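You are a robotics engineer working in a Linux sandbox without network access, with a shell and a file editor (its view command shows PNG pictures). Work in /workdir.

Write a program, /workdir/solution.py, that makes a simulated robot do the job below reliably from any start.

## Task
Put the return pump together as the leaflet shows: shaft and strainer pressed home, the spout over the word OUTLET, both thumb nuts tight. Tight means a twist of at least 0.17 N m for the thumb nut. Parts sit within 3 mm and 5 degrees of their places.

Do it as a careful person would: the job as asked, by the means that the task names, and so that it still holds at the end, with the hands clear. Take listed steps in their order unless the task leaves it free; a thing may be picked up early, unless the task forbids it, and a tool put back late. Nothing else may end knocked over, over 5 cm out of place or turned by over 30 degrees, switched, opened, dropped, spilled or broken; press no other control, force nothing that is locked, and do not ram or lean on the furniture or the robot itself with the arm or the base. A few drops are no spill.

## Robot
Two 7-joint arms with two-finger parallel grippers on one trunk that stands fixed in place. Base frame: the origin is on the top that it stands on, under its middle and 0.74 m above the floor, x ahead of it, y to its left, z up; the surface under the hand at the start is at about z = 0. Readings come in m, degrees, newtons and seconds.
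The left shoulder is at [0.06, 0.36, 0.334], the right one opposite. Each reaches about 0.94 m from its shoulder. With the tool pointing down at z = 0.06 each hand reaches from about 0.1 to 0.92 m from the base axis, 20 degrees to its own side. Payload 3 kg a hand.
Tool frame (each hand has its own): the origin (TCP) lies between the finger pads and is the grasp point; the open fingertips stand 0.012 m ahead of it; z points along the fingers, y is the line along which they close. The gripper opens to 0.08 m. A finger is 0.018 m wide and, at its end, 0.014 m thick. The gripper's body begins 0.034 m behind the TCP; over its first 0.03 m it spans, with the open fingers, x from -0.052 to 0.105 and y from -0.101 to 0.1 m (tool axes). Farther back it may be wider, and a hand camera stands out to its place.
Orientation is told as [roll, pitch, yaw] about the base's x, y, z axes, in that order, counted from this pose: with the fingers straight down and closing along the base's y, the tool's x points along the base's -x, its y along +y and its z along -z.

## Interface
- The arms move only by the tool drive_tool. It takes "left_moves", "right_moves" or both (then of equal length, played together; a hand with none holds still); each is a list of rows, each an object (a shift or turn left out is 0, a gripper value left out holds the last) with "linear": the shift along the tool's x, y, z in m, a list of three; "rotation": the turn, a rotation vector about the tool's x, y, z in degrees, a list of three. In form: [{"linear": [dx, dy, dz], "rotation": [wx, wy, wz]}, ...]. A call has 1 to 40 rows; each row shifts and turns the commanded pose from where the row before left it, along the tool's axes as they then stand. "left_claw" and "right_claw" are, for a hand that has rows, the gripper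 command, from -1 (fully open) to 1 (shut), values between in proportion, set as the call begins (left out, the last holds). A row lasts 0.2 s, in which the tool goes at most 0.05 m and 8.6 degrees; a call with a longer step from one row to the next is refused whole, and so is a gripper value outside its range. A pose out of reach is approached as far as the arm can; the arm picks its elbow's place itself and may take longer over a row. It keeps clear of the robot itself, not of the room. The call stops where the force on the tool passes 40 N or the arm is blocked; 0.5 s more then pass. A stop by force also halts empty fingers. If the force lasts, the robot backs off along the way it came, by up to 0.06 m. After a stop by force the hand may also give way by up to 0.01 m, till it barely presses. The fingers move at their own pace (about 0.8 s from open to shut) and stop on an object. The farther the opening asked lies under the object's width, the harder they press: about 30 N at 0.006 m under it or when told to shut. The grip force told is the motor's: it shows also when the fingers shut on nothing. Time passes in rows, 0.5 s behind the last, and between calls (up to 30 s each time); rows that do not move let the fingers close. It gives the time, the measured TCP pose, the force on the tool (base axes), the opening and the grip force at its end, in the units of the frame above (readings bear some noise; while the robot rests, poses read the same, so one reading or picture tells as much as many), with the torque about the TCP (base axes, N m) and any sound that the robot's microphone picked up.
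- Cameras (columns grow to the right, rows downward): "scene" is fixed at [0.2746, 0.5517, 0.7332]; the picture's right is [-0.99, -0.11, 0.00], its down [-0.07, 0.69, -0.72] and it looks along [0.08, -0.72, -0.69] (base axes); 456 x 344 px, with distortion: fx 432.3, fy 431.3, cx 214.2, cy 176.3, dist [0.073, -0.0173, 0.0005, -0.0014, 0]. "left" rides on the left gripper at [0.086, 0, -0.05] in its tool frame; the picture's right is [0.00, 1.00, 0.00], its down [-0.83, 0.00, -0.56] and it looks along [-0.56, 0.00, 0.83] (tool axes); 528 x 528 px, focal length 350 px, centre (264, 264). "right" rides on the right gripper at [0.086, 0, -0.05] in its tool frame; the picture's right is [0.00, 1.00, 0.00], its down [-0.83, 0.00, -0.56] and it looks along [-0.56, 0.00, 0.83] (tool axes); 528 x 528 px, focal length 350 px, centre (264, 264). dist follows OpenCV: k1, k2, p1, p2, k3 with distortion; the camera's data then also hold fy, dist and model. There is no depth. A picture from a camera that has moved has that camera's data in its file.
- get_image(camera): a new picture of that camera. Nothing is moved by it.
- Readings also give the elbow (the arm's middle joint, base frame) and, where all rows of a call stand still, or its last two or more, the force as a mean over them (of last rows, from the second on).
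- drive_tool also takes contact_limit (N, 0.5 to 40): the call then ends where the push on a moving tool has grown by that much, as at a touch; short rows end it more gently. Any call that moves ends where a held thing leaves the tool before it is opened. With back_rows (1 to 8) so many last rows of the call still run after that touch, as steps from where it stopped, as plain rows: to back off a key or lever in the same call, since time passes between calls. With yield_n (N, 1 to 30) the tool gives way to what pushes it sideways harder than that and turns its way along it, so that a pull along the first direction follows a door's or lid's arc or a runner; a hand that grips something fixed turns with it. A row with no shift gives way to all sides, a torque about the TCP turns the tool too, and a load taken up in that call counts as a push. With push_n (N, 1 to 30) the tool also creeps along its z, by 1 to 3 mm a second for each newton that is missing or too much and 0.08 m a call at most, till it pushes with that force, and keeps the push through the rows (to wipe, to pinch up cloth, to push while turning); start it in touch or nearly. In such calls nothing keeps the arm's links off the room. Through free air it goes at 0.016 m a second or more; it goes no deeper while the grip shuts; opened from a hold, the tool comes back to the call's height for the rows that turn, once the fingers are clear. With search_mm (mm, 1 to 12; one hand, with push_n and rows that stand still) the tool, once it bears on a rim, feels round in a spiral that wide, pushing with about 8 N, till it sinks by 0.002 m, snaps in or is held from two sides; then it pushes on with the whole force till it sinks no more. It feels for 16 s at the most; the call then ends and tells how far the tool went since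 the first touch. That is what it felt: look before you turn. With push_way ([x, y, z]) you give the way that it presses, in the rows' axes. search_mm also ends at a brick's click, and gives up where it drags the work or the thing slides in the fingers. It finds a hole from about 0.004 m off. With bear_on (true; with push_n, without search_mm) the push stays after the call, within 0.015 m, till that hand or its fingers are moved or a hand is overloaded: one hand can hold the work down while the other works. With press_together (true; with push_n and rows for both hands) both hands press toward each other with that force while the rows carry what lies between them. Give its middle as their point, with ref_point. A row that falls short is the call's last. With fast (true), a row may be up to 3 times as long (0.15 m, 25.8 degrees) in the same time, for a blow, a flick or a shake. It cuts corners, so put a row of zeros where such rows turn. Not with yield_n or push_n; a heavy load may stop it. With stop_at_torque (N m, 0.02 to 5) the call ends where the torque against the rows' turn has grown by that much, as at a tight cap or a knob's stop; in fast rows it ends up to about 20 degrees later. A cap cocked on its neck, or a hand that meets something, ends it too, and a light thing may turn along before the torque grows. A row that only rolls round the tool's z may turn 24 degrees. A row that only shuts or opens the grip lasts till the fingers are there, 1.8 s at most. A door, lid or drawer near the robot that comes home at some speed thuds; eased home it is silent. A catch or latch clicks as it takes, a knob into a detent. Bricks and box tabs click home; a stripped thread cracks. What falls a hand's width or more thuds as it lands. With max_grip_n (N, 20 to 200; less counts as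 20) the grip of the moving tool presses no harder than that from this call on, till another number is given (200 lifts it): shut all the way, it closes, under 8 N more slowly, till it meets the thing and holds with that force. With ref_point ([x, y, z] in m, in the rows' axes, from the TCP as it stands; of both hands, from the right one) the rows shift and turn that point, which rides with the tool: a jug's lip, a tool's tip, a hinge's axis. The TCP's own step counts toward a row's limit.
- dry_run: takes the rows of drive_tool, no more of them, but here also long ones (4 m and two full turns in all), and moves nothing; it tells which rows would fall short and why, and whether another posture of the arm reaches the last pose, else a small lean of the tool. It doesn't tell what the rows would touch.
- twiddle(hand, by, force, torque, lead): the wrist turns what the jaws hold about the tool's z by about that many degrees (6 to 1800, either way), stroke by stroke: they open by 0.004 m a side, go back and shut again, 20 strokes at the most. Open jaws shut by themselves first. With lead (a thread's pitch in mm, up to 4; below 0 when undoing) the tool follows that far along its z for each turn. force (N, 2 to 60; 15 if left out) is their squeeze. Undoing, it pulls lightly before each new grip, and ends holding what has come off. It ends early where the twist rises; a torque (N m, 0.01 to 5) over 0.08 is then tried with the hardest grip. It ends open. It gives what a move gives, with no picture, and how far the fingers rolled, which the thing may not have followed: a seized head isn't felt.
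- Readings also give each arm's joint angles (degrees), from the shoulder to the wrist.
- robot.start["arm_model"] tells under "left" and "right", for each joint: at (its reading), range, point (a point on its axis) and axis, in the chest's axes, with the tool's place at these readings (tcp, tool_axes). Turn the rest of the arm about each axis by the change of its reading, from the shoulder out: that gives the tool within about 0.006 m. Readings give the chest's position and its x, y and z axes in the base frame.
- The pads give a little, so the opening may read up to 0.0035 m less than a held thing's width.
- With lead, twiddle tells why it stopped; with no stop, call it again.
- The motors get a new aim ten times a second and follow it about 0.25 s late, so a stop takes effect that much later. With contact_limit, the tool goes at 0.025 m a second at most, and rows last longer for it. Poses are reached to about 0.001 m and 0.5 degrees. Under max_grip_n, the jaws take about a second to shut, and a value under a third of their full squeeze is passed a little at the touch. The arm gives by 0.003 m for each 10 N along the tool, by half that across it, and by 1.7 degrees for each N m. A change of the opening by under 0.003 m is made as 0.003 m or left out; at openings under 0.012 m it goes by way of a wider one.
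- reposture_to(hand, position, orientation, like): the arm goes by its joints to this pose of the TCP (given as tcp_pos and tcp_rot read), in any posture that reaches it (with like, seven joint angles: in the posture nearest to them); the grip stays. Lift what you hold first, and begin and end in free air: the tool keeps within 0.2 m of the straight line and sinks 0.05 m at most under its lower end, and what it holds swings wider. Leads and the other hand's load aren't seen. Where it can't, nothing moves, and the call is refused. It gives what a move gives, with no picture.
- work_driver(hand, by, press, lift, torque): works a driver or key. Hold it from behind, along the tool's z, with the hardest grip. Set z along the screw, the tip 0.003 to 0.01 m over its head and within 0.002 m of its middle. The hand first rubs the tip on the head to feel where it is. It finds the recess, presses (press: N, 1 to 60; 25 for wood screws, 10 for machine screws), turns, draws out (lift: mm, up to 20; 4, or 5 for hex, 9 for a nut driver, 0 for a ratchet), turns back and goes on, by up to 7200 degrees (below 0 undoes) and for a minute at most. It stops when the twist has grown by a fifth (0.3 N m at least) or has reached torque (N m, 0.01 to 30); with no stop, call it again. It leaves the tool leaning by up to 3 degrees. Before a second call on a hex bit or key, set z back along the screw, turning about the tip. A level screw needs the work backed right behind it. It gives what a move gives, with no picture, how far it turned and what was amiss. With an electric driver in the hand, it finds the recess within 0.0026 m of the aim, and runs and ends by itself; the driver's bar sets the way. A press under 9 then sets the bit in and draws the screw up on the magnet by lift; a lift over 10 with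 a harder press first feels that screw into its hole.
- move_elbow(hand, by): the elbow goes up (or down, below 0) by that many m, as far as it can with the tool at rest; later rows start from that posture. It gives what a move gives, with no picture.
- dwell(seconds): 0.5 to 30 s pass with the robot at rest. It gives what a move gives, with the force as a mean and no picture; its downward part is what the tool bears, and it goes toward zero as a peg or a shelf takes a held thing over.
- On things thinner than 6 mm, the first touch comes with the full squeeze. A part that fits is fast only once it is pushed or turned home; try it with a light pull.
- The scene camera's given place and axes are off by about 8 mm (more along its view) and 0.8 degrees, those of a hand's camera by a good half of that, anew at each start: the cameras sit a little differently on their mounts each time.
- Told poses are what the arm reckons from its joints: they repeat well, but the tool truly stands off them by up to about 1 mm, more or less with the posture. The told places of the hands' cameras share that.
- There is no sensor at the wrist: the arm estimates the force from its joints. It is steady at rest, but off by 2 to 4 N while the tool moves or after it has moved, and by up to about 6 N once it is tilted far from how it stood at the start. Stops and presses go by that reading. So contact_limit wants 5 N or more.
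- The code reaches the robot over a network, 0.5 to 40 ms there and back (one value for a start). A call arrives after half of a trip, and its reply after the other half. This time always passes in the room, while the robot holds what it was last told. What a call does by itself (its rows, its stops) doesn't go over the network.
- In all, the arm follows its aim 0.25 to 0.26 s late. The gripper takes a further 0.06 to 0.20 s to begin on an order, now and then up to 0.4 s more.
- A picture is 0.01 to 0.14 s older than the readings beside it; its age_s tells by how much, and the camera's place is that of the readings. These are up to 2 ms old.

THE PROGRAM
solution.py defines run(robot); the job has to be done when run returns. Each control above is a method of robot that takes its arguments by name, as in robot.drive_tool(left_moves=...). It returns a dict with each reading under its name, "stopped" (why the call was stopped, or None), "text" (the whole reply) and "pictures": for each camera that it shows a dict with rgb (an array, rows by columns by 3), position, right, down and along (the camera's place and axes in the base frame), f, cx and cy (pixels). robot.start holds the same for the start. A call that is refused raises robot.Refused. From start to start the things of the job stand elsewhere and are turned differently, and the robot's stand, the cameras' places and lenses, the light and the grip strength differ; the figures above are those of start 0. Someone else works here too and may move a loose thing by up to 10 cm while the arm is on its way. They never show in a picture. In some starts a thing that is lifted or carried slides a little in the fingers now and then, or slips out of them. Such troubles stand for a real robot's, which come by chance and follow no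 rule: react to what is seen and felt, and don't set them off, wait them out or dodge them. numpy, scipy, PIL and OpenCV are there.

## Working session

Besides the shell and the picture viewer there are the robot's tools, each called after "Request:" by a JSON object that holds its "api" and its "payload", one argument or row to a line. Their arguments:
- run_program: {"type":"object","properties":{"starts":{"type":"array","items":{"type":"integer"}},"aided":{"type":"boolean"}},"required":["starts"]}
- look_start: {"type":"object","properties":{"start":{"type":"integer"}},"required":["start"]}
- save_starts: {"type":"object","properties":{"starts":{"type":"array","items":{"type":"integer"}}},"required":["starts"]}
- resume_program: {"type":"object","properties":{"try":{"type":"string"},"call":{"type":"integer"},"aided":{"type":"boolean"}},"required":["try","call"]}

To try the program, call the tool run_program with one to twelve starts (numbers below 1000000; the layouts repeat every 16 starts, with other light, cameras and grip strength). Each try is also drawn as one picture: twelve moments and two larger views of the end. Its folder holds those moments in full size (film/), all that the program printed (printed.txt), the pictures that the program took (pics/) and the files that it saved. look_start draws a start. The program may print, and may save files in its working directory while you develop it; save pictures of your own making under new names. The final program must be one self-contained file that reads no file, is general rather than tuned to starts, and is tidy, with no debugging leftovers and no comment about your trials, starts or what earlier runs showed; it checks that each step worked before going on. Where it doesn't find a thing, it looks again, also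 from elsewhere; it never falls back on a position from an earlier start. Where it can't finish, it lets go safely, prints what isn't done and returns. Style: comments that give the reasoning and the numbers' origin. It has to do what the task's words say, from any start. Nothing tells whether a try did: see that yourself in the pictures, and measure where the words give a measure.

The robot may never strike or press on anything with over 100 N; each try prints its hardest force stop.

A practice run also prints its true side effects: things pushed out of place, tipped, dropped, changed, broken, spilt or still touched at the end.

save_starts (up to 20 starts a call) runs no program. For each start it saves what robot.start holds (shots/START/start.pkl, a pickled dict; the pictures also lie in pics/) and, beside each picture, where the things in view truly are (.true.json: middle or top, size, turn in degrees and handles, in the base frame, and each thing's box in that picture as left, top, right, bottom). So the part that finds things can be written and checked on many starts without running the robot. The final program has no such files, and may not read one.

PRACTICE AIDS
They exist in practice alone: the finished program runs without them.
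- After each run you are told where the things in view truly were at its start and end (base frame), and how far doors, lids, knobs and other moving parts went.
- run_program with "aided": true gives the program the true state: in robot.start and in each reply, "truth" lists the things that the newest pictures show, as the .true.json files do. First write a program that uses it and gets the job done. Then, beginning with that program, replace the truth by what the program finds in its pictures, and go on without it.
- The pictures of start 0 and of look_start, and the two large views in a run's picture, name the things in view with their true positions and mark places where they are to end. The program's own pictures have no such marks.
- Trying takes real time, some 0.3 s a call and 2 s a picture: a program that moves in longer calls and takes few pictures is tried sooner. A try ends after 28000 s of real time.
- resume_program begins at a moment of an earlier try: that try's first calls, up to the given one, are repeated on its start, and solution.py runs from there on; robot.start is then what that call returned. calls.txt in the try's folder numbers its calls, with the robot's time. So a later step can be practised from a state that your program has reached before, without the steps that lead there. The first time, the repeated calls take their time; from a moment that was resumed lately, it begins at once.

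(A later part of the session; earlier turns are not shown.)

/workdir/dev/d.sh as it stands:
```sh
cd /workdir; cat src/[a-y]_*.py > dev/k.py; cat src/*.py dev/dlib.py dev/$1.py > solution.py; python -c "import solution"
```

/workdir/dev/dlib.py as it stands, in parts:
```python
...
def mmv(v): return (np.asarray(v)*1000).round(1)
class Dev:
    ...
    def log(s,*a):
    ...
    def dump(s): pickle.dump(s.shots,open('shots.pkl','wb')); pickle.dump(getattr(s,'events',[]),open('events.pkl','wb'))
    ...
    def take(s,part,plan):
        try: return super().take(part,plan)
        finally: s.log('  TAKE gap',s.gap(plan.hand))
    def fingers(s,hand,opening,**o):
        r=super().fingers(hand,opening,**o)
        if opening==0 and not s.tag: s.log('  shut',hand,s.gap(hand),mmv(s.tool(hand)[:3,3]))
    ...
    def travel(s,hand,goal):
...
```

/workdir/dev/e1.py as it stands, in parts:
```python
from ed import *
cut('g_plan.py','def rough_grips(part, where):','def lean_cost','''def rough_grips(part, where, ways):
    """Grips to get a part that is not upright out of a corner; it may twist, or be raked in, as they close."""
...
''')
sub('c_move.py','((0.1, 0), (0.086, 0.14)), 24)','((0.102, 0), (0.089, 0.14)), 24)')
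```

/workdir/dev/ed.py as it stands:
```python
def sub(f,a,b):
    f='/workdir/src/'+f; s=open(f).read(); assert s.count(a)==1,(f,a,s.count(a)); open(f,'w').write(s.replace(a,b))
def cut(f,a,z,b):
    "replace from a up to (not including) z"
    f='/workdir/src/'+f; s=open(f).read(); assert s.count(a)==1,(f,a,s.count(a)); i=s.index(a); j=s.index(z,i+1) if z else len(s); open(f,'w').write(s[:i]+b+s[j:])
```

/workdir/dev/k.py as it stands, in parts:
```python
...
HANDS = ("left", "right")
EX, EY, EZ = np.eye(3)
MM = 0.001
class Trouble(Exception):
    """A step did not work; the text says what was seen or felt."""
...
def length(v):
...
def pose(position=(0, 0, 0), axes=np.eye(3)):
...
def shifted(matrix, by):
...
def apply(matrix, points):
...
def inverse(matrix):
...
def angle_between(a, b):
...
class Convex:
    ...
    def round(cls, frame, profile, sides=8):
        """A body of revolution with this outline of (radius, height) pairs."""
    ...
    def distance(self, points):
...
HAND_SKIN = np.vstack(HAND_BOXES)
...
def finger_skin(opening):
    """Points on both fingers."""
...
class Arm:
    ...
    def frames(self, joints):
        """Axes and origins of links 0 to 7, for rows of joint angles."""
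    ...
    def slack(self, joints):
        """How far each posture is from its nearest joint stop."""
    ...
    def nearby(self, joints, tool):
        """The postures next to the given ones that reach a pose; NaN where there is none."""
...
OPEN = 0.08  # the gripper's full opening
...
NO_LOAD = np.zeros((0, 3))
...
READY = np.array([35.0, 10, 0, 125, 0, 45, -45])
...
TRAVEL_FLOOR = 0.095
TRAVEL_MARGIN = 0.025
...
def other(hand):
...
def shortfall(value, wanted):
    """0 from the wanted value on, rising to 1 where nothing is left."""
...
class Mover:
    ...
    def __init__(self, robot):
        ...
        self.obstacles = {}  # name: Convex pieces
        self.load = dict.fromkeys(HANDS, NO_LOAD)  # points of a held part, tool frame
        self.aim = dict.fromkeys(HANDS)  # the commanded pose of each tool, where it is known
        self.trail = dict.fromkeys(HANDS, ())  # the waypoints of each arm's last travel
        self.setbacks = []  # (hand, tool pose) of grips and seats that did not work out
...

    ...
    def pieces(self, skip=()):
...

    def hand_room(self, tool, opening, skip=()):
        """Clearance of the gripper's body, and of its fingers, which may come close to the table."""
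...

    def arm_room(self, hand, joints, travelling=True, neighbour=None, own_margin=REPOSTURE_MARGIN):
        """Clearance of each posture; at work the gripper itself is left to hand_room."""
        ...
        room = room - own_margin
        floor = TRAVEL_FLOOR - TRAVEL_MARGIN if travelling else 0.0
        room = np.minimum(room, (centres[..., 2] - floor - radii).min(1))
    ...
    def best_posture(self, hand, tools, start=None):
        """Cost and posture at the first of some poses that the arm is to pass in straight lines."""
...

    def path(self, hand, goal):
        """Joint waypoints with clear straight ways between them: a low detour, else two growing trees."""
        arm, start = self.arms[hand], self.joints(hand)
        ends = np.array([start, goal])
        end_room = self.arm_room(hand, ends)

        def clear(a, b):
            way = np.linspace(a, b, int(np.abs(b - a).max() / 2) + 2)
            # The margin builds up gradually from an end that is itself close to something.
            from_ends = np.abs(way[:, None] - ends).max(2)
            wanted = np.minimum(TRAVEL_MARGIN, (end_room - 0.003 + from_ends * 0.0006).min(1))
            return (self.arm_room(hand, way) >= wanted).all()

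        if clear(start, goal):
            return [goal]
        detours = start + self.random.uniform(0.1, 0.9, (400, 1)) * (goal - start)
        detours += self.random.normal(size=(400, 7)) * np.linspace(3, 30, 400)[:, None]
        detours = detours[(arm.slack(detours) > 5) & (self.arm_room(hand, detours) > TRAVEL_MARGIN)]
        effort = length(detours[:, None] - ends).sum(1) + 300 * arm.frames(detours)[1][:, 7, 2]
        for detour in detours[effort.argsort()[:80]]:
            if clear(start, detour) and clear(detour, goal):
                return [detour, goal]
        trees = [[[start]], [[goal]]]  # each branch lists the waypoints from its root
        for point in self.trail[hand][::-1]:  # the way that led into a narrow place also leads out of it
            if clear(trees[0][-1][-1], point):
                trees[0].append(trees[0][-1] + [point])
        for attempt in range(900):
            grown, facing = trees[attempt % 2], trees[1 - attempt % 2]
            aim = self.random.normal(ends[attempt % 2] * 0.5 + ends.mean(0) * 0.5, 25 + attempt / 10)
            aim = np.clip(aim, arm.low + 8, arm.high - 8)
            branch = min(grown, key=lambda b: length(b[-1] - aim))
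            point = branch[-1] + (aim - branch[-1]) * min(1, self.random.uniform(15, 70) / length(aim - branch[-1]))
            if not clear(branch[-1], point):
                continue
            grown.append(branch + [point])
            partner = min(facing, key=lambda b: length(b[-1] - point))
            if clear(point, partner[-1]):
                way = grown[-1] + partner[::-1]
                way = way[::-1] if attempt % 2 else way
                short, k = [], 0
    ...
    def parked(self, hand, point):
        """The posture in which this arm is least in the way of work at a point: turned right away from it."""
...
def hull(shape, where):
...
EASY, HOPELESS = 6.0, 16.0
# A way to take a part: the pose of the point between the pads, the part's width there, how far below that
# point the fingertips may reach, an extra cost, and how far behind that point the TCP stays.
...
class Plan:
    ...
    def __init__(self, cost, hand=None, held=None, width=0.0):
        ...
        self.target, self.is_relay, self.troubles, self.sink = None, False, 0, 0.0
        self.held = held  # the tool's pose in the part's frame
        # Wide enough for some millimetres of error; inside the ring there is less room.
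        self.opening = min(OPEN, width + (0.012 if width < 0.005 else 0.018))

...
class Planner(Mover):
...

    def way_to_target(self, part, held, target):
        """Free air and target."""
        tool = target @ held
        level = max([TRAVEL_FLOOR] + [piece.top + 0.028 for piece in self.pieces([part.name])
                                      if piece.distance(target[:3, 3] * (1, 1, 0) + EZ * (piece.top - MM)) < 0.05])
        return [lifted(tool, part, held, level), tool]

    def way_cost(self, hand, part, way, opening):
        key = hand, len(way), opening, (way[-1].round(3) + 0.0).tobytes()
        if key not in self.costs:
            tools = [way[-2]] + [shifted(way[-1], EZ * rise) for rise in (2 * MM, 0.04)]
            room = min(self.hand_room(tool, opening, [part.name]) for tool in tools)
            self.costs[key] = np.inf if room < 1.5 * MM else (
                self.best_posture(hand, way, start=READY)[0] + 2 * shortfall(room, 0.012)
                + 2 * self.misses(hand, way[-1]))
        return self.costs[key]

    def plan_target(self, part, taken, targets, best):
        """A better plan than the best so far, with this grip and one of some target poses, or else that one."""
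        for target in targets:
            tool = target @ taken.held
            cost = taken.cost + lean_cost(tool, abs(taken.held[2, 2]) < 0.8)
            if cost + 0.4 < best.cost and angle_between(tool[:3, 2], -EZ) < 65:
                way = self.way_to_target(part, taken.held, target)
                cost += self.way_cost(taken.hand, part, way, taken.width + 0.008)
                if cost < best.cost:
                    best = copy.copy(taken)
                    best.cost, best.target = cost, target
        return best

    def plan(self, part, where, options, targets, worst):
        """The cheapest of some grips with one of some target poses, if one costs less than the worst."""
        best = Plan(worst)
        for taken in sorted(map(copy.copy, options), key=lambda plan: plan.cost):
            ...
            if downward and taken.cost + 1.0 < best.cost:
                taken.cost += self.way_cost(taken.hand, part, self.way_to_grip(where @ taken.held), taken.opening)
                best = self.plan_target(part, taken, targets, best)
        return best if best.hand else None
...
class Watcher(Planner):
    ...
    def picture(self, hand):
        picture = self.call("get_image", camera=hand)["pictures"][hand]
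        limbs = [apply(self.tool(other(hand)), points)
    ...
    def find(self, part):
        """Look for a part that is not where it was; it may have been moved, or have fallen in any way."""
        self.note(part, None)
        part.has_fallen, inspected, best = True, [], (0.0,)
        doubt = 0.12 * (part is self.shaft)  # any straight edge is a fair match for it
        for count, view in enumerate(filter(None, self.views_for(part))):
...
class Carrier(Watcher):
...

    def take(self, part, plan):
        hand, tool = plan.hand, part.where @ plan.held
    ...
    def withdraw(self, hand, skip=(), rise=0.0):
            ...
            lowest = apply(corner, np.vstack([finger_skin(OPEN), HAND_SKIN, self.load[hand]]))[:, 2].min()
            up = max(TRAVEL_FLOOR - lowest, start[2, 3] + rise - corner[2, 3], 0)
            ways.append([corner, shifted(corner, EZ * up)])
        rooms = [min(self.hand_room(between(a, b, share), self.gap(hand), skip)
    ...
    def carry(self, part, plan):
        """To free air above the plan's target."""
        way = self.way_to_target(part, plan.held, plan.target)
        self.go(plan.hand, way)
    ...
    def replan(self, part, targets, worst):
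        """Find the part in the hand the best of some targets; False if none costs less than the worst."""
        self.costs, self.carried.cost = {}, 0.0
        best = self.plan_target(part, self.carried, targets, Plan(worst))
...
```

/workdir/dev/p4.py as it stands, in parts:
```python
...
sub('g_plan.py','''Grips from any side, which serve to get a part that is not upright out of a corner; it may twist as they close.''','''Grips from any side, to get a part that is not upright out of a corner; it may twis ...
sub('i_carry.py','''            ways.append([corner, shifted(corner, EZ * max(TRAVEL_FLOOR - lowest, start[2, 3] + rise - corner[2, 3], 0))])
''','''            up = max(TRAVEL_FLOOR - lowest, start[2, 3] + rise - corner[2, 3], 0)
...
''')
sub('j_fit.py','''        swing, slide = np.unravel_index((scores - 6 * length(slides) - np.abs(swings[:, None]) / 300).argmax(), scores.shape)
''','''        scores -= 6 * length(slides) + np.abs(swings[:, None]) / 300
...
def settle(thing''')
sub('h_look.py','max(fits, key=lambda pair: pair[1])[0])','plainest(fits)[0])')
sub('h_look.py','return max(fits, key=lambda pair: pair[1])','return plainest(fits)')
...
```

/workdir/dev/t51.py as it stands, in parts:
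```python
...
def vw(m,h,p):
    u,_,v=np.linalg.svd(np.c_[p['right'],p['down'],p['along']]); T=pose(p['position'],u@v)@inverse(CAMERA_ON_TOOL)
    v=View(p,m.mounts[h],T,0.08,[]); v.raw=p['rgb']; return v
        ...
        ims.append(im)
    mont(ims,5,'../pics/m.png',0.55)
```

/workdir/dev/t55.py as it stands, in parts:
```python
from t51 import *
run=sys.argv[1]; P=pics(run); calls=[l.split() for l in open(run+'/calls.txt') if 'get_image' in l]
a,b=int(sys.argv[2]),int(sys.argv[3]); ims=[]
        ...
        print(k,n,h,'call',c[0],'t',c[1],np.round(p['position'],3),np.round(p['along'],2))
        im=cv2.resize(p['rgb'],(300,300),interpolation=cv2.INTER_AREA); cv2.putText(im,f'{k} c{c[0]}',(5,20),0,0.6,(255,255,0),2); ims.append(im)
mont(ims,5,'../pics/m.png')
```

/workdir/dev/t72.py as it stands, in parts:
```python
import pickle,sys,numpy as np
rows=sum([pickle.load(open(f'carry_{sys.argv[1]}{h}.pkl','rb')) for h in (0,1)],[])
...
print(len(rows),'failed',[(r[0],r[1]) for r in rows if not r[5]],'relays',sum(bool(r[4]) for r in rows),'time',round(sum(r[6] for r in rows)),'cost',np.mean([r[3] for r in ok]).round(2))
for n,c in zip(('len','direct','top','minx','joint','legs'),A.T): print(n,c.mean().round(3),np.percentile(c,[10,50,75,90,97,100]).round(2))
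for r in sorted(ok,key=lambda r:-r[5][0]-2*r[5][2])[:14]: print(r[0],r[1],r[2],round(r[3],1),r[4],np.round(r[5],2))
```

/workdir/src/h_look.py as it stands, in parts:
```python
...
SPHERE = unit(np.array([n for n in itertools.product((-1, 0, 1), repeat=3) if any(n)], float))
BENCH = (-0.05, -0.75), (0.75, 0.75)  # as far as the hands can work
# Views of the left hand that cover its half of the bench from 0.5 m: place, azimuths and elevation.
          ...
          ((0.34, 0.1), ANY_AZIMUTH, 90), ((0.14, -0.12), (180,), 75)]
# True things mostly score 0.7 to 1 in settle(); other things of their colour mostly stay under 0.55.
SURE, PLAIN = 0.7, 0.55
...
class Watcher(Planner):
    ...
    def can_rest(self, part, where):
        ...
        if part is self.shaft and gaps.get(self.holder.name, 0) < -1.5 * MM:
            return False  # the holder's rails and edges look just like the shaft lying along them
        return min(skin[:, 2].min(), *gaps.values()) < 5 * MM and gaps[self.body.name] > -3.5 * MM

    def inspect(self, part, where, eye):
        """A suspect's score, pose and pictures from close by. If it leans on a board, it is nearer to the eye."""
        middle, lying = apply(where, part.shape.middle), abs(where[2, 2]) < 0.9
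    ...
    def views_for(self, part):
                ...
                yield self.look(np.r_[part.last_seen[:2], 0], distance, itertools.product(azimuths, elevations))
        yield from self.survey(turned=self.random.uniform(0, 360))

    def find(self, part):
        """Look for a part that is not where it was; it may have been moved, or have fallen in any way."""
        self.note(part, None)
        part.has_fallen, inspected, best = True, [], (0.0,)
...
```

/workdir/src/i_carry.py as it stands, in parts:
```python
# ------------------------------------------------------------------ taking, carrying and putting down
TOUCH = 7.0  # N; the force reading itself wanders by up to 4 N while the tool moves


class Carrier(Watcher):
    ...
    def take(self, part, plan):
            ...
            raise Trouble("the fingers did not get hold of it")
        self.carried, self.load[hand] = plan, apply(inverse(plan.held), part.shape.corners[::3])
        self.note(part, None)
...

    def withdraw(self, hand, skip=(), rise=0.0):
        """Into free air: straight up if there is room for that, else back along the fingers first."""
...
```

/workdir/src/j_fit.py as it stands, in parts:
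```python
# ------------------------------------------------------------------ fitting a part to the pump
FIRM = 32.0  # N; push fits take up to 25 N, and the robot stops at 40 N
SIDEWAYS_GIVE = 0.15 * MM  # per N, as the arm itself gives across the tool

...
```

```bash
cd /workdir/dev && python - <<'E'
from ed import *
sub('c_move.py',"""        self.load = dict.fromkeys(HANDS, NO_LOAD)  # points of a held part, tool frame
""","""        self.load = dict.fromkeys(HANDS, NO_LOAD)  # points of a held part, tool frame
        self.carry_floor = TRAVEL_FLOOR  # the level that clears all loose things but the one to be carried
""")
sub('c_move.py',"""    def hand_room(self, tool, opening, skip=()):""","""    def floor(self, hand):
        \"\"\"A part is carried no higher than it has to be: the farther it falls if it slips, the farther it rolls.\"\"\"
        return self.carry_floor if len(self.load[hand]) else TRAVEL_FLOOR

    def hand_room(self, tool, opening, skip=()):""")
sub('c_move.py',"floor = TRAVEL_FLOOR - TRAVEL_MARGIN if travelling else 0.0","floor = self.floor(hand) - TRAVEL_MARGIN if travelling else 0.0")
cut('c_move.py',"    def path(self, hand, goal):","        if clear(start, goal):",'''    def path(self, hand, goal):
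        """Joint waypoints with clear straight ways between them."""
        ends = np.array([self.joints(hand), goal])
        end_room = self.arm_room(hand, ends)

        def clear(a, b):
            way = np.linspace(a, b, int(np.abs(b - a).max() / 2) + 2)
            # The margin builds up gradually from an end that is itself close to something.
            from_ends = np.abs(way[:, None] - ends).max(2)
            wanted = np.minimum(TRAVEL_MARGIN, (end_room - 0.003 + from_ends * 0.0006).min(1))
            return (self.arm_room(hand, way) >= wanted).all()

        corners = self.any_path(hand, ends, clear)
        return self.drawn_low(hand, [ends[0]] + corners, clear)[1:] if len(self.load[hand]) else corners

    def drawn_low(self, hand, corners, clear):
        """Make a way lower and shorter, by ever smaller random changes to its corners that keep it clear."""
        arm = self.arms[hand]
        way = np.linspace(*corners, 3) if len(corners) == 2 else np.array(corners)

        def burden(ways):
            tcp = arm.frames(np.linspace(ways[:, :-1], ways[:, 1:], 7).reshape(-1, 7))[1][:, 7]
            tcp = tcp.reshape(7, len(ways), -1, 3)
            aloft = (length(np.diff(tcp, axis=0)) * (tcp[1:, ..., 2] + tcp[:-1, ..., 2]) / 2).sum((0, 2))
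            return aloft + length(np.diff(ways, axis=1)).sum(1) / 10000  # needless turns of the joints count a little

        for spread in np.geomspace(25, 3, 16):
            ways = np.repeat(way[None], 120, 0)
            ways[1:, 1:-1] += self.random.normal(size=ways[1:, 1:-1].shape) * spread * self.random.random((119, 1, 7))
            burdens = burden(ways)
            better = [other_way for k in burdens.argsort() if burdens[k] < burdens[0] for other_way in [ways[k]]
                      if arm.slack(other_way[1:-1]).min() > 5]
            way = next((way for way in better[:8] if all(map(clear, way, way[1:]))), way)
        return list(way)

    def any_path(self, hand, ends, clear):
        """The direct way, else a low detour, else a way between two growing trees."""
        arm, (start, goal) = self.arms[hand], ends
''')
sub('g_plan.py',"""    def way_to_target(self, part, held, target):
        \"\"\"Free air and target.\"\"\"
        tool = target @ held
        level = max([TRAVEL_FLOOR] + [piece.top + 0.028 for piece in self.pieces([part.name])
                                      if piece.distance(target[:3, 3] * (1, 1, 0) + EZ * (piece.top - MM)) < 0.05])
        return [lifted(tool, part, held, level), tool]
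""","""    def way_to_target(self, part, plan, target):
        \"\"\"Free air and target.\"\"\"
        tool = target @ plan.held
        beneath = [piece.top + 0.028 for piece in self.pieces([part.name])
                   if piece.distance(target[:3, 3] * (1, 1, 0) + EZ * (piece.top - MM)) < 0.05]
        return [lifted(tool, part, plan.held, max([self.floor(plan.hand)] + beneath)), tool]
""")
cut('g_plan.py',"    def way_cost(self, hand, part, way, opening):","    def plan(self, part",'''    def way_cost(self, hand, part, way, opening):
        """The cost of a way, and the posture at its beginning."""
        key = hand, len(way), opening, (way[-1].round(3) + 0.0).tobytes()
        if key not in self.costs:
            tools = [way[-2]] + [shifted(way[-1], EZ * rise) for rise in (2 * MM, 0.04)]
            room = min(self.hand_room(tool, opening, [part.name]) for tool in tools)
            cost, joints = self.best_posture(hand, way, start=READY) if room > 1.5 * MM else (np.inf, None)
            self.costs[key] = cost + 2 * shortfall(room, 0.012) + 2 * self.misses(hand, way[-1]), joints
        return self.costs[key]

    def plan_target(self, part, taken, targets, best):
        """A better plan than the best so far, with this grip and one of some target poses, or else that one."""
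        for target in targets:
            tool = target @ taken.held
            cost = taken.cost + lean_cost(tool, abs(taken.held[2, 2]) < 0.8)
            if cost + 0.4 < best.cost and angle_between(tool[:3, 2], -EZ) < 65:
                more, joints = self.way_cost(taken.hand, part, self.way_to_target(part, taken, target),
                                             taken.width + 0.008)
                # Where the posture has to change much on the way, the part is swung high and wide.
                cost += more + (0 if joints is None else max(length(joints - taken.joints) / SWEEP - 1, 0) ** 2)
                if cost < best.cost:
                    best = copy.copy(taken)
                    best.cost, best.target = cost, target
        return best

''')
sub('g_plan.py',"""                taken.cost += self.way_cost(taken.hand, part, self.way_to_grip(where @ taken.held), taken.opening)
""","""                cost, taken.joints = self.way_cost(taken.hand, part, self.way_to_grip(where @ taken.held),
                                                   taken.opening)
                taken.cost += cost
""")
sub('g_plan.py',"""        self.held = held  # the tool's pose in the part's frame
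""","""        self.held = held  # the tool's pose in the part's frame
        self.joints = None  # the posture in which the part sets out
""")
sub('g_plan.py',"""# A way to take a part:""","""SWEEP = 100.0  # degrees, of all joints together, that a plain carry across the bench takes
# A way to take a part:""")
sub('i_carry.py',"self.way_to_target(part, plan.held, plan.target)","self.way_to_target(part, plan, plan.target)")
sub('i_carry.py',"self.costs, self.carried.cost = {}, 0.0","self.costs, self.carried.cost, self.carried.joints = {}, 0.0, self.joints(self.carried.hand)")
sub('i_carry.py',"""        self.note(part, None)
        # First straight up""","""        self.note(part, None)
        self.carry_floor = self.tallest_loose(part) + 0.012  # it may slide down that far in the fingers
        # First straight up""")
sub('i_carry.py',"""    def take(self, part, plan):""","""    def tallest_loose(self, but):
        \"\"\"The top of the tallest other loose thing; one that has not been found may stand upright.\"\"\"
        loose = [self.holder] + [part for part in self.parts if part is not but and not part.placed]
        return max((thing.shape.corners if thing.where is None else thing.corners)[:, 2].max() for thing in loose)

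    def take(self, part, plan):""")
sub('i_carry.py',"""            up = max(TRAVEL_FLOOR - lowest, start[2, 3] + rise - corner[2, 3], 0)
""","""            # Beside something tall even a laden hand goes up all the way.
            level = next((level for level in np.arange(self.floor(hand), TRAVEL_FLOOR, 0.015)
                          if self.hand_room(shifted(corner, EZ * (level - lowest)), OPEN) > 0.035), TRAVEL_FLOOR)
            up = max(level - lowest, start[2, 3] + rise - corner[2, 3], 0)
""")
E
cp k.py k_old.py; cat ../src/[a-y]_*.py > k.py
cat > t71.py <<'E'
# length and height of the carries that the planner chooses, over the 16 layouts
from t64 import *
NEW=hasattr(Mover,'floor')
def setq(m,h,q): m.now[h+'_joint angles']=np.array(q)
def carry(m,p,pl):
    h=pl.hand; arm=m.arms[h]; way=m.way_to_grip(p.where@pl.held)
    setq(m,other(h),m.parked(other(h),way[-1][:3,3])); setq(m,h,READY)
    q=m.best_posture(h,way)[1]
    tool=way[-1]; m.load[h]=apply(inverse(pl.held),p.shape.corners[::3]); m.note(p,None)
    low=apply(tool,np.vstack([finger_skin(OPEN),HAND_SKIN,m.load[h]]))[:,2].min(); level=TRAVEL_FLOOR
    if NEW:
        m.carry_floor=m.tallest_loose(p)+0.012
        level=next((l for l in np.arange(m.floor(h),TRAVEL_FLOOR,0.015) if m.hand_room(shifted(tool,EZ*(l-low)),OPEN)>0.035),TRAVEL_FLOOR)
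    for t in (way[1],tool,shifted(tool,EZ*(level-low))):
        q=arm.nearby(q,t)[0]
        if np.isnan(q).any(): return None
    setq(m,h,q); w2=m.way_to_target(p,pl if NEW else pl.held,pl.target)
    setq(m,other(h),m.parked(other(h),w2[-1][:3,3]))
    g=m.best_posture(h,w2)[1]
    if g is None: return None
    t=time.time()
    try: cs=[q]+m.path(h,g)
    except Trouble: return None
    t=time.time()-t
    Q=np.vstack([np.linspace(a,b,20) for a,b in zip(cs,cs[1:])]); P=np.vstack([tool[:3,3],arm.frames(Q)[1][:,7]])
    d=length(np.diff(P,axis=0)); z=(P[1:,2]+P[:-1,2])/2
    return d.sum(),(d*z).sum()*10,P[:,2].max(),d[1:][z[1:]>0.1].sum(),np.abs(np.diff(cs,axis=0)).max(1).sum(),t
if __name__=='__main__':
    half=int(sys.argv[1]); rows=[]
    for s in sorted(RUNS)[half::2]:
        for k in range(7):
            m=world(s,k); p=m.parts[k]
            if p.where is None: continue
            t=time.time(); pl=m.choose(p,p.seats(m.body.where)); t=time.time()-t
            r=pl and carry(m,p,pl)
            if pl and pl.is_relay and r:   # and onward
                m.load[pl.hand]=NO_LOAD; m.accept(p,pl.target,[]); p2=m.choose(p,p.seats(m.body.where)); r2=p2 and carry(m,p,p2)
                r=r2 and (r[0]+r2[0],r[1]+r2[1],max(r[2],r2[2]),r[3]+r2[3],r[4]+r2[4],r[5]+r2[5])
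            rows.append((s,k,pl and pl.hand,pl and pl.cost,pl and pl.is_relay,r,t))
    pickle.dump(rows,open(f'carry_{sys.argv[2]}{half}.pkl','wb'))
E
sed -i "s/('len','direct','top','minx','joint','legs')/('len','z*ds','top','len above 0.1','joint','cpu')/; s/^import pickle,sys,numpy as np/import pickle,sys,numpy as np; np.set_printoptions(suppress=True)/; s/\[:14\]/[:8]/" t72.py
grep -n "import" util.py; (timeout 570 python t71.py 0 b & timeout 570 python t71.py 1 b; wait); python t72.py b
```

```text
1:import sys,pickle,json,glob,time
2:from k import *
3:from mont import mont
26:    import vz
112 failed [] relays 32 time 655 cost 2.88
len 0.471 [0.27 0.42 0.58 0.72 0.88 1.04]
z*ds 0.603 [0.35 0.56 0.75 0.9  1.   1.2 ]
top 0.192 [0.16 0.19 0.2  0.21 0.22 0.24]
len above 0.1 0.303 [0.18 0.28 0.36 0.46 0.59 0.67]
joint 121.935 [ 44.59  97.03 171.83 236.34 300.85 319.84]
cpu 1.528 [0.52 1.27 1.99 3.06 4.22 5.48]
7 5 right 8.3 True [  0.97   1.2    0.23   0.59 203.17   1.82]
9 5 left 7.9 True [  1.04   0.93   0.19   0.27 213.07   1.85]
11 4 left 8.3 True [  0.88   1.19   0.24   0.59 181.69   2.14]
3 2 left 11.2 True [  0.93   1.15   0.18   0.67 210.99   2.35]
2 4 right 11.6 True [  0.87   0.96   0.19   0.47 236.35   2.47]
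13 4 right 2.6 True [  0.87   1.     0.19   0.64 270.5    5.48]
11 6 right 5.1 True [  0.85   0.87   0.19   0.3  302.27   4.32]
15 4 right 4.6 True [  0.79   0.8    0.19   0.46 177.58   1.62]
```

```bash
cd /workdir/dev && cp k.py k_new.py && cp k_old.py k.py && (timeout 570 python t71.py 0 a & timeout 570 python t71.py 1 a; wait); cp k_new.py k.py; python t72.py a
```

```text
112 failed [(10, 4), (1, 4)] relays 31 time 594 cost 2.78
len 0.506 [0.28 0.45 0.61 0.81 0.96 1.12]
z*ds 0.757 [0.39 0.69 0.88 1.15 1.7  2.76]
top 0.203 [0.16 0.2  0.21 0.22 0.3  0.46]
len above 0.1 0.388 [0.19 0.36 0.46 0.64 0.84 0.93]
joint 143.706 [ 44.68 118.74 205.54 309.22 364.75 522.1 ]
cpu 0.343 [0.01 0.22 0.48 0.83 1.33 2.63]
11 4 right 8.8 True [  1.12   2.33   0.41   0.93 431.18   1.72]
8 1 right 2.4 False [  0.96   2.76   0.46   0.86 158.92   2.63]
12 4 left 4.7 True [  1.05   1.77   0.29   0.86 321.64   1.39]
15 1 right 3.4 False [  0.75   1.8    0.38   0.66 140.14   0.88]
11 6 right 4.4 True [  1.05   1.53   0.2    0.86 307.07   0.85]
2 4 right 11.6 True [  0.86   1.49   0.3    0.67 247.47   0.28]
13 4 right 2.6 True [  0.94   1.27   0.22   0.75 248.04   1.16]
3 2 left 11.1 True [  0.96   1.28   0.19   0.79 210.49   0.59]
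```

```bash
cd /workdir/dev && awk '$1>976 && /dry_run/' ../runs/075_start205/calls.txt | tr '\n' ';' | cut -c1-700; echo; python - <<'E'
from t51 import *
run='../runs/075_start205'; P=pics(run); L=[l.split() for l in open(run+'/calls.txt')]; calls=[l for l in L if 'get_image' in l]
dry=[int(l[0]) for l in L if 'dry_run' in l and int(l[0])>976]
ims=[]
for k,((n,h,p),c) in enumerate(zip(P,calls)):
    if int(c[0])>976 and any(-14<int(c[0])-d<8 for d in dry):
        print(k,h,c[0],np.round(p['position'],3),np.round(p['along'],2))
        im=cv2.resize(p['rgb'],(300,300),interpolation=cv2.INTER_AREA); cv2.putText(im,f'{k} c{c[0]}',(5,20),0,0.6,(255,255,0),2); ims.append(im)
mont(ims[:20],5,'../pics/m.png')
E
```

```text
1359 2084.4 s dry_run;1365 2092.8 s dry_run;1367 2094.7 s dry_run;1369 2097.7 s dry_run;1371 2099.0 s dry_run;1792 2715.5 s dry_run;1798 2728.7 s dry_run;3225 4835.6 s dry_run;3227 4837.0 s dry_run;

150 right 1348 [0.139 0.044 0.171] [ 0.56  0.32 -0.77]
151 right 1352 [ 0.25  -0.02   0.171] [-0.    0.64 -0.77]
152 right 1357 [0.174 0.135 0.246] [ 0.56  0.12 -0.82]
153 right 1361 [0.174 0.132 0.216] [ 0.56  0.13 -0.82]
154 right 1376 [ 0.155 -0.02   0.368] [ 0.26  0.   -0.97]
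242 right 1783 [0.2   0.136 0.29 ] [ 0.34 -0.   -0.94]
243 right 1786 [0.234 0.077 0.29 ] [ 0.17  0.29 -0.94]
244 right 1790 [0.166 0.136 0.239] [ 0.55  0.12 -0.83]
245 right 1794 [0.168 0.133 0.21 ] [ 0.55  0.13 -0.83]
246 right 1802 [0.135 0.146 0.21 ] [ 0.79  0.04 -0.62]
555 right 3213 [ 0.428 -0.536  0.171] [-0.56  0.31 -0.77]
556 right 3218 [ 0.287 -0.063  0.521] [ 0. -0. -1.]
557 right 3221 [0.378 0.105 0.294] [-0.29  0.17 -0.94]
558 right 3224 [0.322 0.01  0.258] [-0.01  0.64 -0.77]
```

View /workdir/pics/m.png

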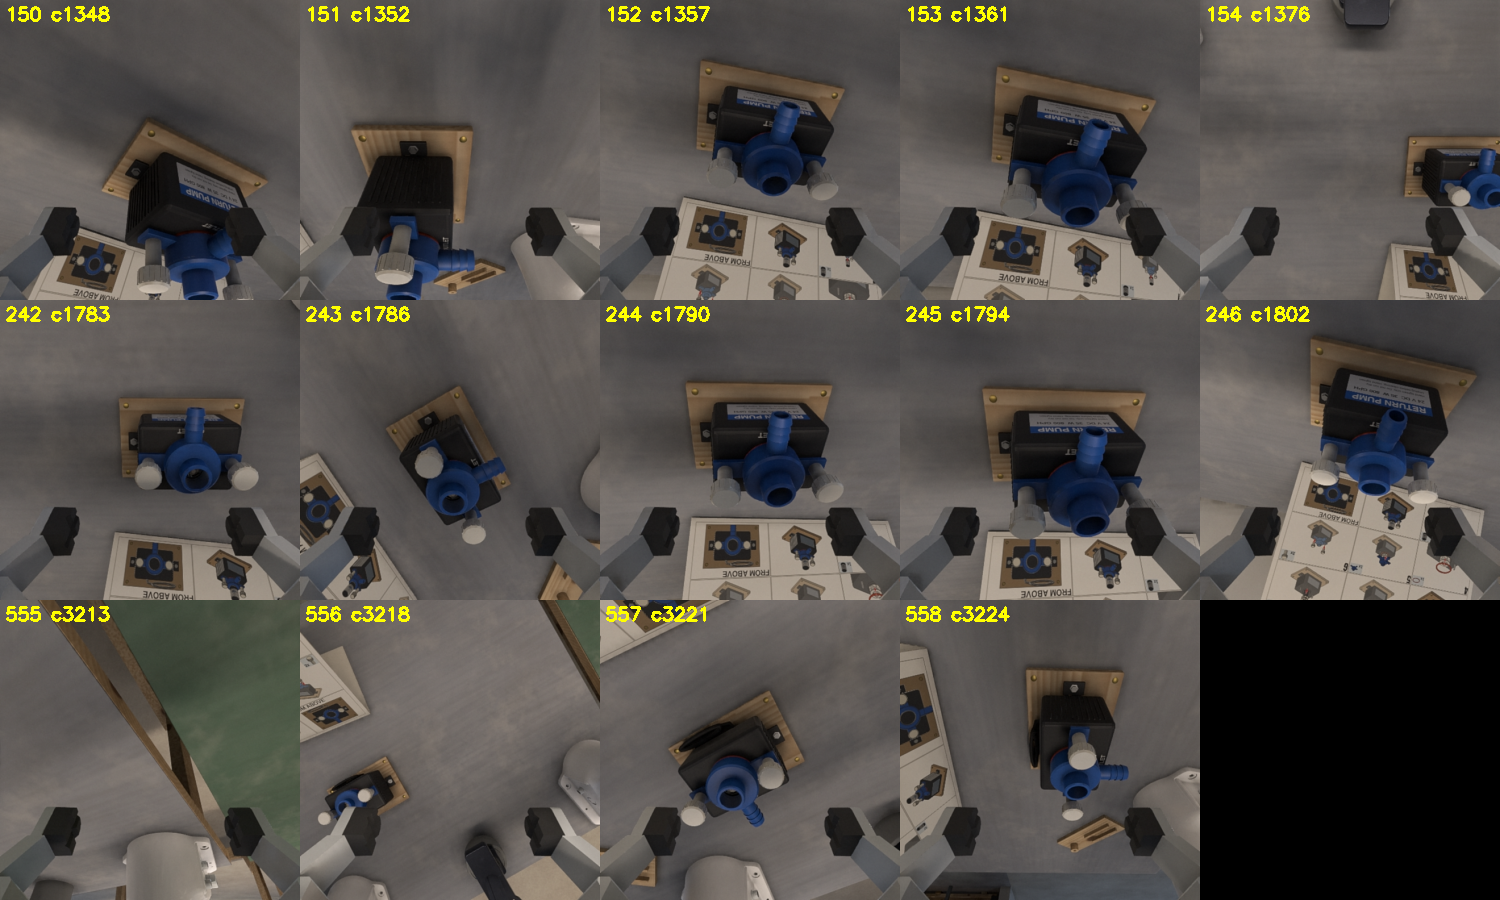

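```bash
cd /workdir/dev && python - <<'E'
from ed import *
sub('h_look.py',"""            return False  # the holder's rails and edges look just like the shaft lying along them
""","""            return False  # the holder's rails and edges look just like the shaft lying along them
        if any(part.hull.distance(apply(inverse(where) @ fitted.where, fitted.skin)).min() < -3.5 * MM
               for fitted in [self.cover] + self.nuts if fitted.placed):
            return False  # nor are the spout or a fitted nut to be taken for a round part lying on the deck
""")
sub('h_look.py',"BENCH = (-0.05, -0.75), (0.75, 0.75)  # as far as the hands can work","BENCH = (-0.05, -0.75), (0.78, 0.75)  # as far as the hands can work")
sub('h_look.py',"""        yield from self.survey(turned=self.random.uniform(0, 360))
""","""        yield from self.survey(turned=self.random.uniform(0, 360))
        for y in FAR_END:
            yield self.look(np.array([0.66, y + self.random.uniform(-0.05, 0.05), 0]), 0.45,
                            itertools.product(ANY_AZIMUTH, (90, 75, 60)))
""")
sub('h_look.py',"""# True things mostly score""","""FAR_END = (0.45, 0.15, -0.15, -0.45)  # places along the wall, where only what has rolled away gets to
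# True things mostly score""")
cut('i_carry.py',"""        self.carried, self.load[hand] = plan, apply(inverse(plan.held)""","    def withdraw(",'''        # First straight up, out of the shaft's socket. What holds against this is not a loose part.
        lift = shifted(tool, EZ * (0.025 if part is self.shaft else 0.01))
        if self.line(hand, lift, step=4 * MM, contact_limit=FIRM)["stopped"]:
            self.fingers(hand, plan.opening)
            self.note(part, None)
            raise Trouble("it did not come up with the fingers")
        self.carried, self.load[hand] = plan, apply(inverse(plan.held), part.shape.corners[::3])
        self.carry_floor = self.tallest_loose(part) + 0.012  # it may slide down that far in the fingers
        self.note(part, None)
        self.withdraw(hand)

''')
sub('j_fit.py',"""FIRM = 32.0  # N; push fits take up to 25 N, and the robot stops at 40 N
""","")
sub('i_carry.py',"""TOUCH = 7.0  # N; the force reading itself wanders by up to 4 N while the tool moves
""","""TOUCH = 7.0  # N; the force reading itself wanders by up to 4 N while the tool moves
FIRM = 32.0  # N; push fits take up to 25 N, and the robot stops at 40 N
""")
cut('c_move.py',"""            better = [other_way""","""        return list(way)""",'''            better = (burdens < burdens[0]) & (arm.slack(ways[:, 1:-1]).min(1) > 5)
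            trials = ways[better][burdens[better].argsort()[:8]]
            way = next((trial for trial in trials if all(map(clear, trial, trial[1:]))), way)
''')
E
cat x15.py | cut -c1-200; sed -n '/def take/,/def carry/p' ../src/i_carry.py; grep -n "def travel" -A4 dlib.py | cut -c1-120
```

```text
def run(robot):
    m=D(Resumed(robot)); m.restore('/workdir/runs/070_start116/cp_3.pkl')
    try:
        m.fit_part(m.nuts[0])
    except Exception as e: m.log(traceback.format_exc()); print('FAILED',repr(e))
    m.log('END',m.left_undone(),'cpu',round(time.process_time())); m.dump()
    def take(self, part, plan):
        hand, tool = plan.hand, part.where @ plan.held
        self.line(hand, self.way_to_grip(tool)[1], shifted(tool, EZ * plan.sink), step=3 * MM, contact_limit=TOUCH + 3)
        if plan.sink and self.aim[hand] is not None:
            self.line(hand, shifted(tool, -EZ * plan.sink), step=MM, contact_limit=TOUCH)
            self.line(hand, self.tool(hand))
        arrived = apart(self.tool(hand), tool)[0] < 3 * MM + plan.sink / 3
        if arrived:
            self.fingers(hand, 0)
        narrowest = 0.3 * part.width if plan.is_relay else min(0.7 * part.width, part.width - 3.5 * MM)
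        if not arrived or not narrowest < self.gap(hand) < min(plan.width + 4 * MM, plan.opening - 3 * MM):
            self.setbacks.append((hand, tool))
            self.fingers(hand, plan.opening)
            raise Trouble("the fingers did not get hold of it")
        # First straight up, out of the shaft's socket. What holds against this is not a loose part.
        lift = shifted(tool, EZ * (0.025 if part is self.shaft else 0.01))
        if self.line(hand, lift, step=4 * MM, contact_limit=FIRM)["stopped"]:
            self.fingers(hand, plan.opening)
            self.note(part, None)
            raise Trouble("it did not come up with the fingers")
        self.carried, self.load[hand] = plan, apply(inverse(plan.held), part.shape.corners[::3])
        self.carry_floor = self.tallest_loose(part) + 0.012  # it may slide down that far in the fingers
        self.note(part, None)
        self.withdraw(hand)

    def withdraw(self, hand, skip=(), rise=0.0):
        """Into free air: straight up if there is room for that, else back along the fingers first."""
        start, ways = self.commanded(hand), []
        for corner in (start, start @ pose((0, 0, -STAND_OFF))):
            lowest = apply(corner, np.vstack([finger_skin(OPEN), HAND_SKIN, self.load[hand]]))[:, 2].min()
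            # Beside something tall even a laden hand goes up all the way.
            level = next((level for level in np.arange(self.floor(hand), TRAVEL_FLOOR, 0.015)
                          if self.hand_room(shifted(corner, EZ * (level - lowest)), OPEN) > 0.035), TRAVEL_FLOOR)
            up = max(level - lowest, start[2, 3] + rise - corner[2, 3], 0)
            ways.append([corner, shifted(corner, EZ * up)])
        rooms = [min(self.hand_room(between(a, b, share), self.gap(hand), skip)
                     for a, b in ((start, way[0]), way) for share in (0.4, 0.7, 1)) for way in ways]
        if rooms[0] < 2 * MM and rooms[1] > rooms[0] + MM:
            ways = ways[1:]
        if apart(start, ways[0][-1])[0] > MM:
            shorter = [[way[0], between(*way, 0.6)] for way in ways]
            way = next((way for way in ways + shorter if self.in_reach(hand, *way)), ways[0])
            self.glide(hand, *way, step=0.012)

    def carry(self, part, plan):
89:    def travel(s,hand,goal):
90-        try: return super().travel(hand,goal)
91-        except Trouble as e:
92-            s.log('  TRAVELFAIL',hand,e,'goal',np.round(goal),'L',s.joints('left'),'R',s.joints('right')); s.event('t
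93-    def leg(s,hand,joints,halve=2):
```

```bash
cd /workdir/dev && python - <<'E'
from ed import *
cut('i_carry.py',"    def withdraw(self","        rooms = [min(",'''    def rise_needed(self, hand, tool):
        """From a pose up to the floor of free travel; beside something tall even a laden hand goes up all the way."""
        points = apply(tool, np.vstack([finger_skin(OPEN), HAND_SKIN, self.load[hand]]))
        for rise in np.arange(self.floor(hand), TRAVEL_FLOOR, 0.015) - points[:, 2].min():
            if min(piece.distance(points + EZ * rise).min() for piece in self.pieces() + TRUNK + FEET) > 0.035:
                return rise
        return TRAVEL_FLOOR - points[:, 2].min()

    def withdraw(self, hand, skip=(), rise=0.0):
        """Into free air: straight up if there is room for that, else back along the fingers first."""
        start, ways = self.commanded(hand), []
        for corner in (start, start @ pose((0, 0, -STAND_OFF))):
            up = max(self.rise_needed(hand, corner), start[2, 3] + rise - corner[2, 3], 0)
            ways.append([corner, shifted(corner, EZ * up)])
''')
sub('i_carry.py',"""        self.carry_floor = self.tallest_loose(part) + 0.012  # it may slide down that far in the fingers
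""","""        # It may slide down by 12 mm in the fingers, and reposture_to may sink by 50 mm on its way.
        self.carry_floor = max(self.tallest_loose(part) + 0.012, 0.05)
""")
s=open('dlib.py').read()
s=s.replace("""        try: return super().travel(hand,goal)
""","""        if len(s.load[hand]): s.log('  CARRY from',mmv(s.tool(hand)[:3,3]),'floor',mmv(s.carry_floor))
        try: return super().travel(hand,goal)
""")
s=s.replace("""        finally:
            if np.abs(s.joints(hand)-joints).max()>12""","""        finally:
            if len(s.load[hand]): s.log('    via',mmv(s.tool(hand)[:3,3]),'dq',np.abs(s.joints(hand)-joints).max().round())
            if np.abs(s.joints(hand)-joints).max()>12""")
open('dlib.py','w').write(s)
E
sh d.sh x5; awk 'length>120' ../src/*.py; sed -n '/def path/,/def travel/p' ../src/c_move.py | head -50
```

```text
    def path(self, hand, goal):
        """Joint waypoints with clear straight ways between them."""
        ends = np.array([self.joints(hand), goal])
        end_room = self.arm_room(hand, ends)

        def clear(a, b):
            way = np.linspace(a, b, int(np.abs(b - a).max() / 2) + 2)
            # The margin builds up gradually from an end that is itself close to something.
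            from_ends = np.abs(way[:, None] - ends).max(2)
            wanted = np.minimum(TRAVEL_MARGIN, (end_room - 0.003 + from_ends * 0.0006).min(1))
            return (self.arm_room(hand, way) >= wanted).all()

        corners = self.any_path(hand, ends, clear)
        return self.drawn_low(hand, [ends[0]] + corners, clear)[1:] if len(self.load[hand]) else corners

    def drawn_low(self, hand, corners, clear):
        """Make a way lower and shorter, by ever smaller random changes to its corners that keep it clear."""
        arm = self.arms[hand]
        way = np.linspace(*corners, 3) if len(corners) == 2 else np.array(corners)

        def burden(ways):
            tcp = arm.frames(np.linspace(ways[:, :-1], ways[:, 1:], 7).reshape(-1, 7))[1][:, 7]
            tcp = tcp.reshape(7, len(ways), -1, 3)
            aloft = (length(np.diff(tcp, axis=0)) * (tcp[1:, ..., 2] + tcp[:-1, ..., 2]) / 2).sum((0, 2))
            return aloft + length(np.diff(ways, axis=1)).sum(1) / 10000  # needless turns of the joints count a little

        for spread in np.geomspace(25, 3, 16):
            ways = np.repeat(way[None], 120, 0)
            ways[1:, 1:-1] += self.random.normal(size=ways[1:, 1:-1].shape) * spread * self.random.random((119, 1, 7))
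            burdens = burden(ways)
            better = (burdens < burdens[0]) & (arm.slack(ways[:, 1:-1]).min(1) > 5)
            trials = ways[better][burdens[better].argsort()[:8]]
            way = next((trial for trial in trials if all(map(clear, trial, trial[1:]))), way)
        return list(way)

    def any_path(self, hand, ends, clear):
        """The direct way, else a low detour, else a way between two growing trees."""
        arm, (start, goal) = self.arms[hand], ends
        if clear(start, goal):
            return [goal]
        detours = start + self.random.uniform(0.1, 0.9, (400, 1)) * (goal - start)
        detours += self.random.normal(size=(400, 7)) * np.linspace(3, 30, 400)[:, None]
        detours = detours[(arm.slack(detours) > 5) & (self.arm_room(hand, detours) > TRAVEL_MARGIN)]
        effort = length(detours[:, None] - ends).sum(1) + 300 * arm.frames(detours)[1][:, 7, 2]
        for detour in detours[effort.argsort()[:80]]:
            if clear(start, detour) and clear(detour, goal):
                return [detour, goal]
        trees = [[[start]], [[goal]]]  # each branch lists the waypoints from its root
        for point in self.trail[hand][::-1]:  # the way that led into a narrow place also leads out of it
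            if clear(trees[0][-1][-1], point):
```

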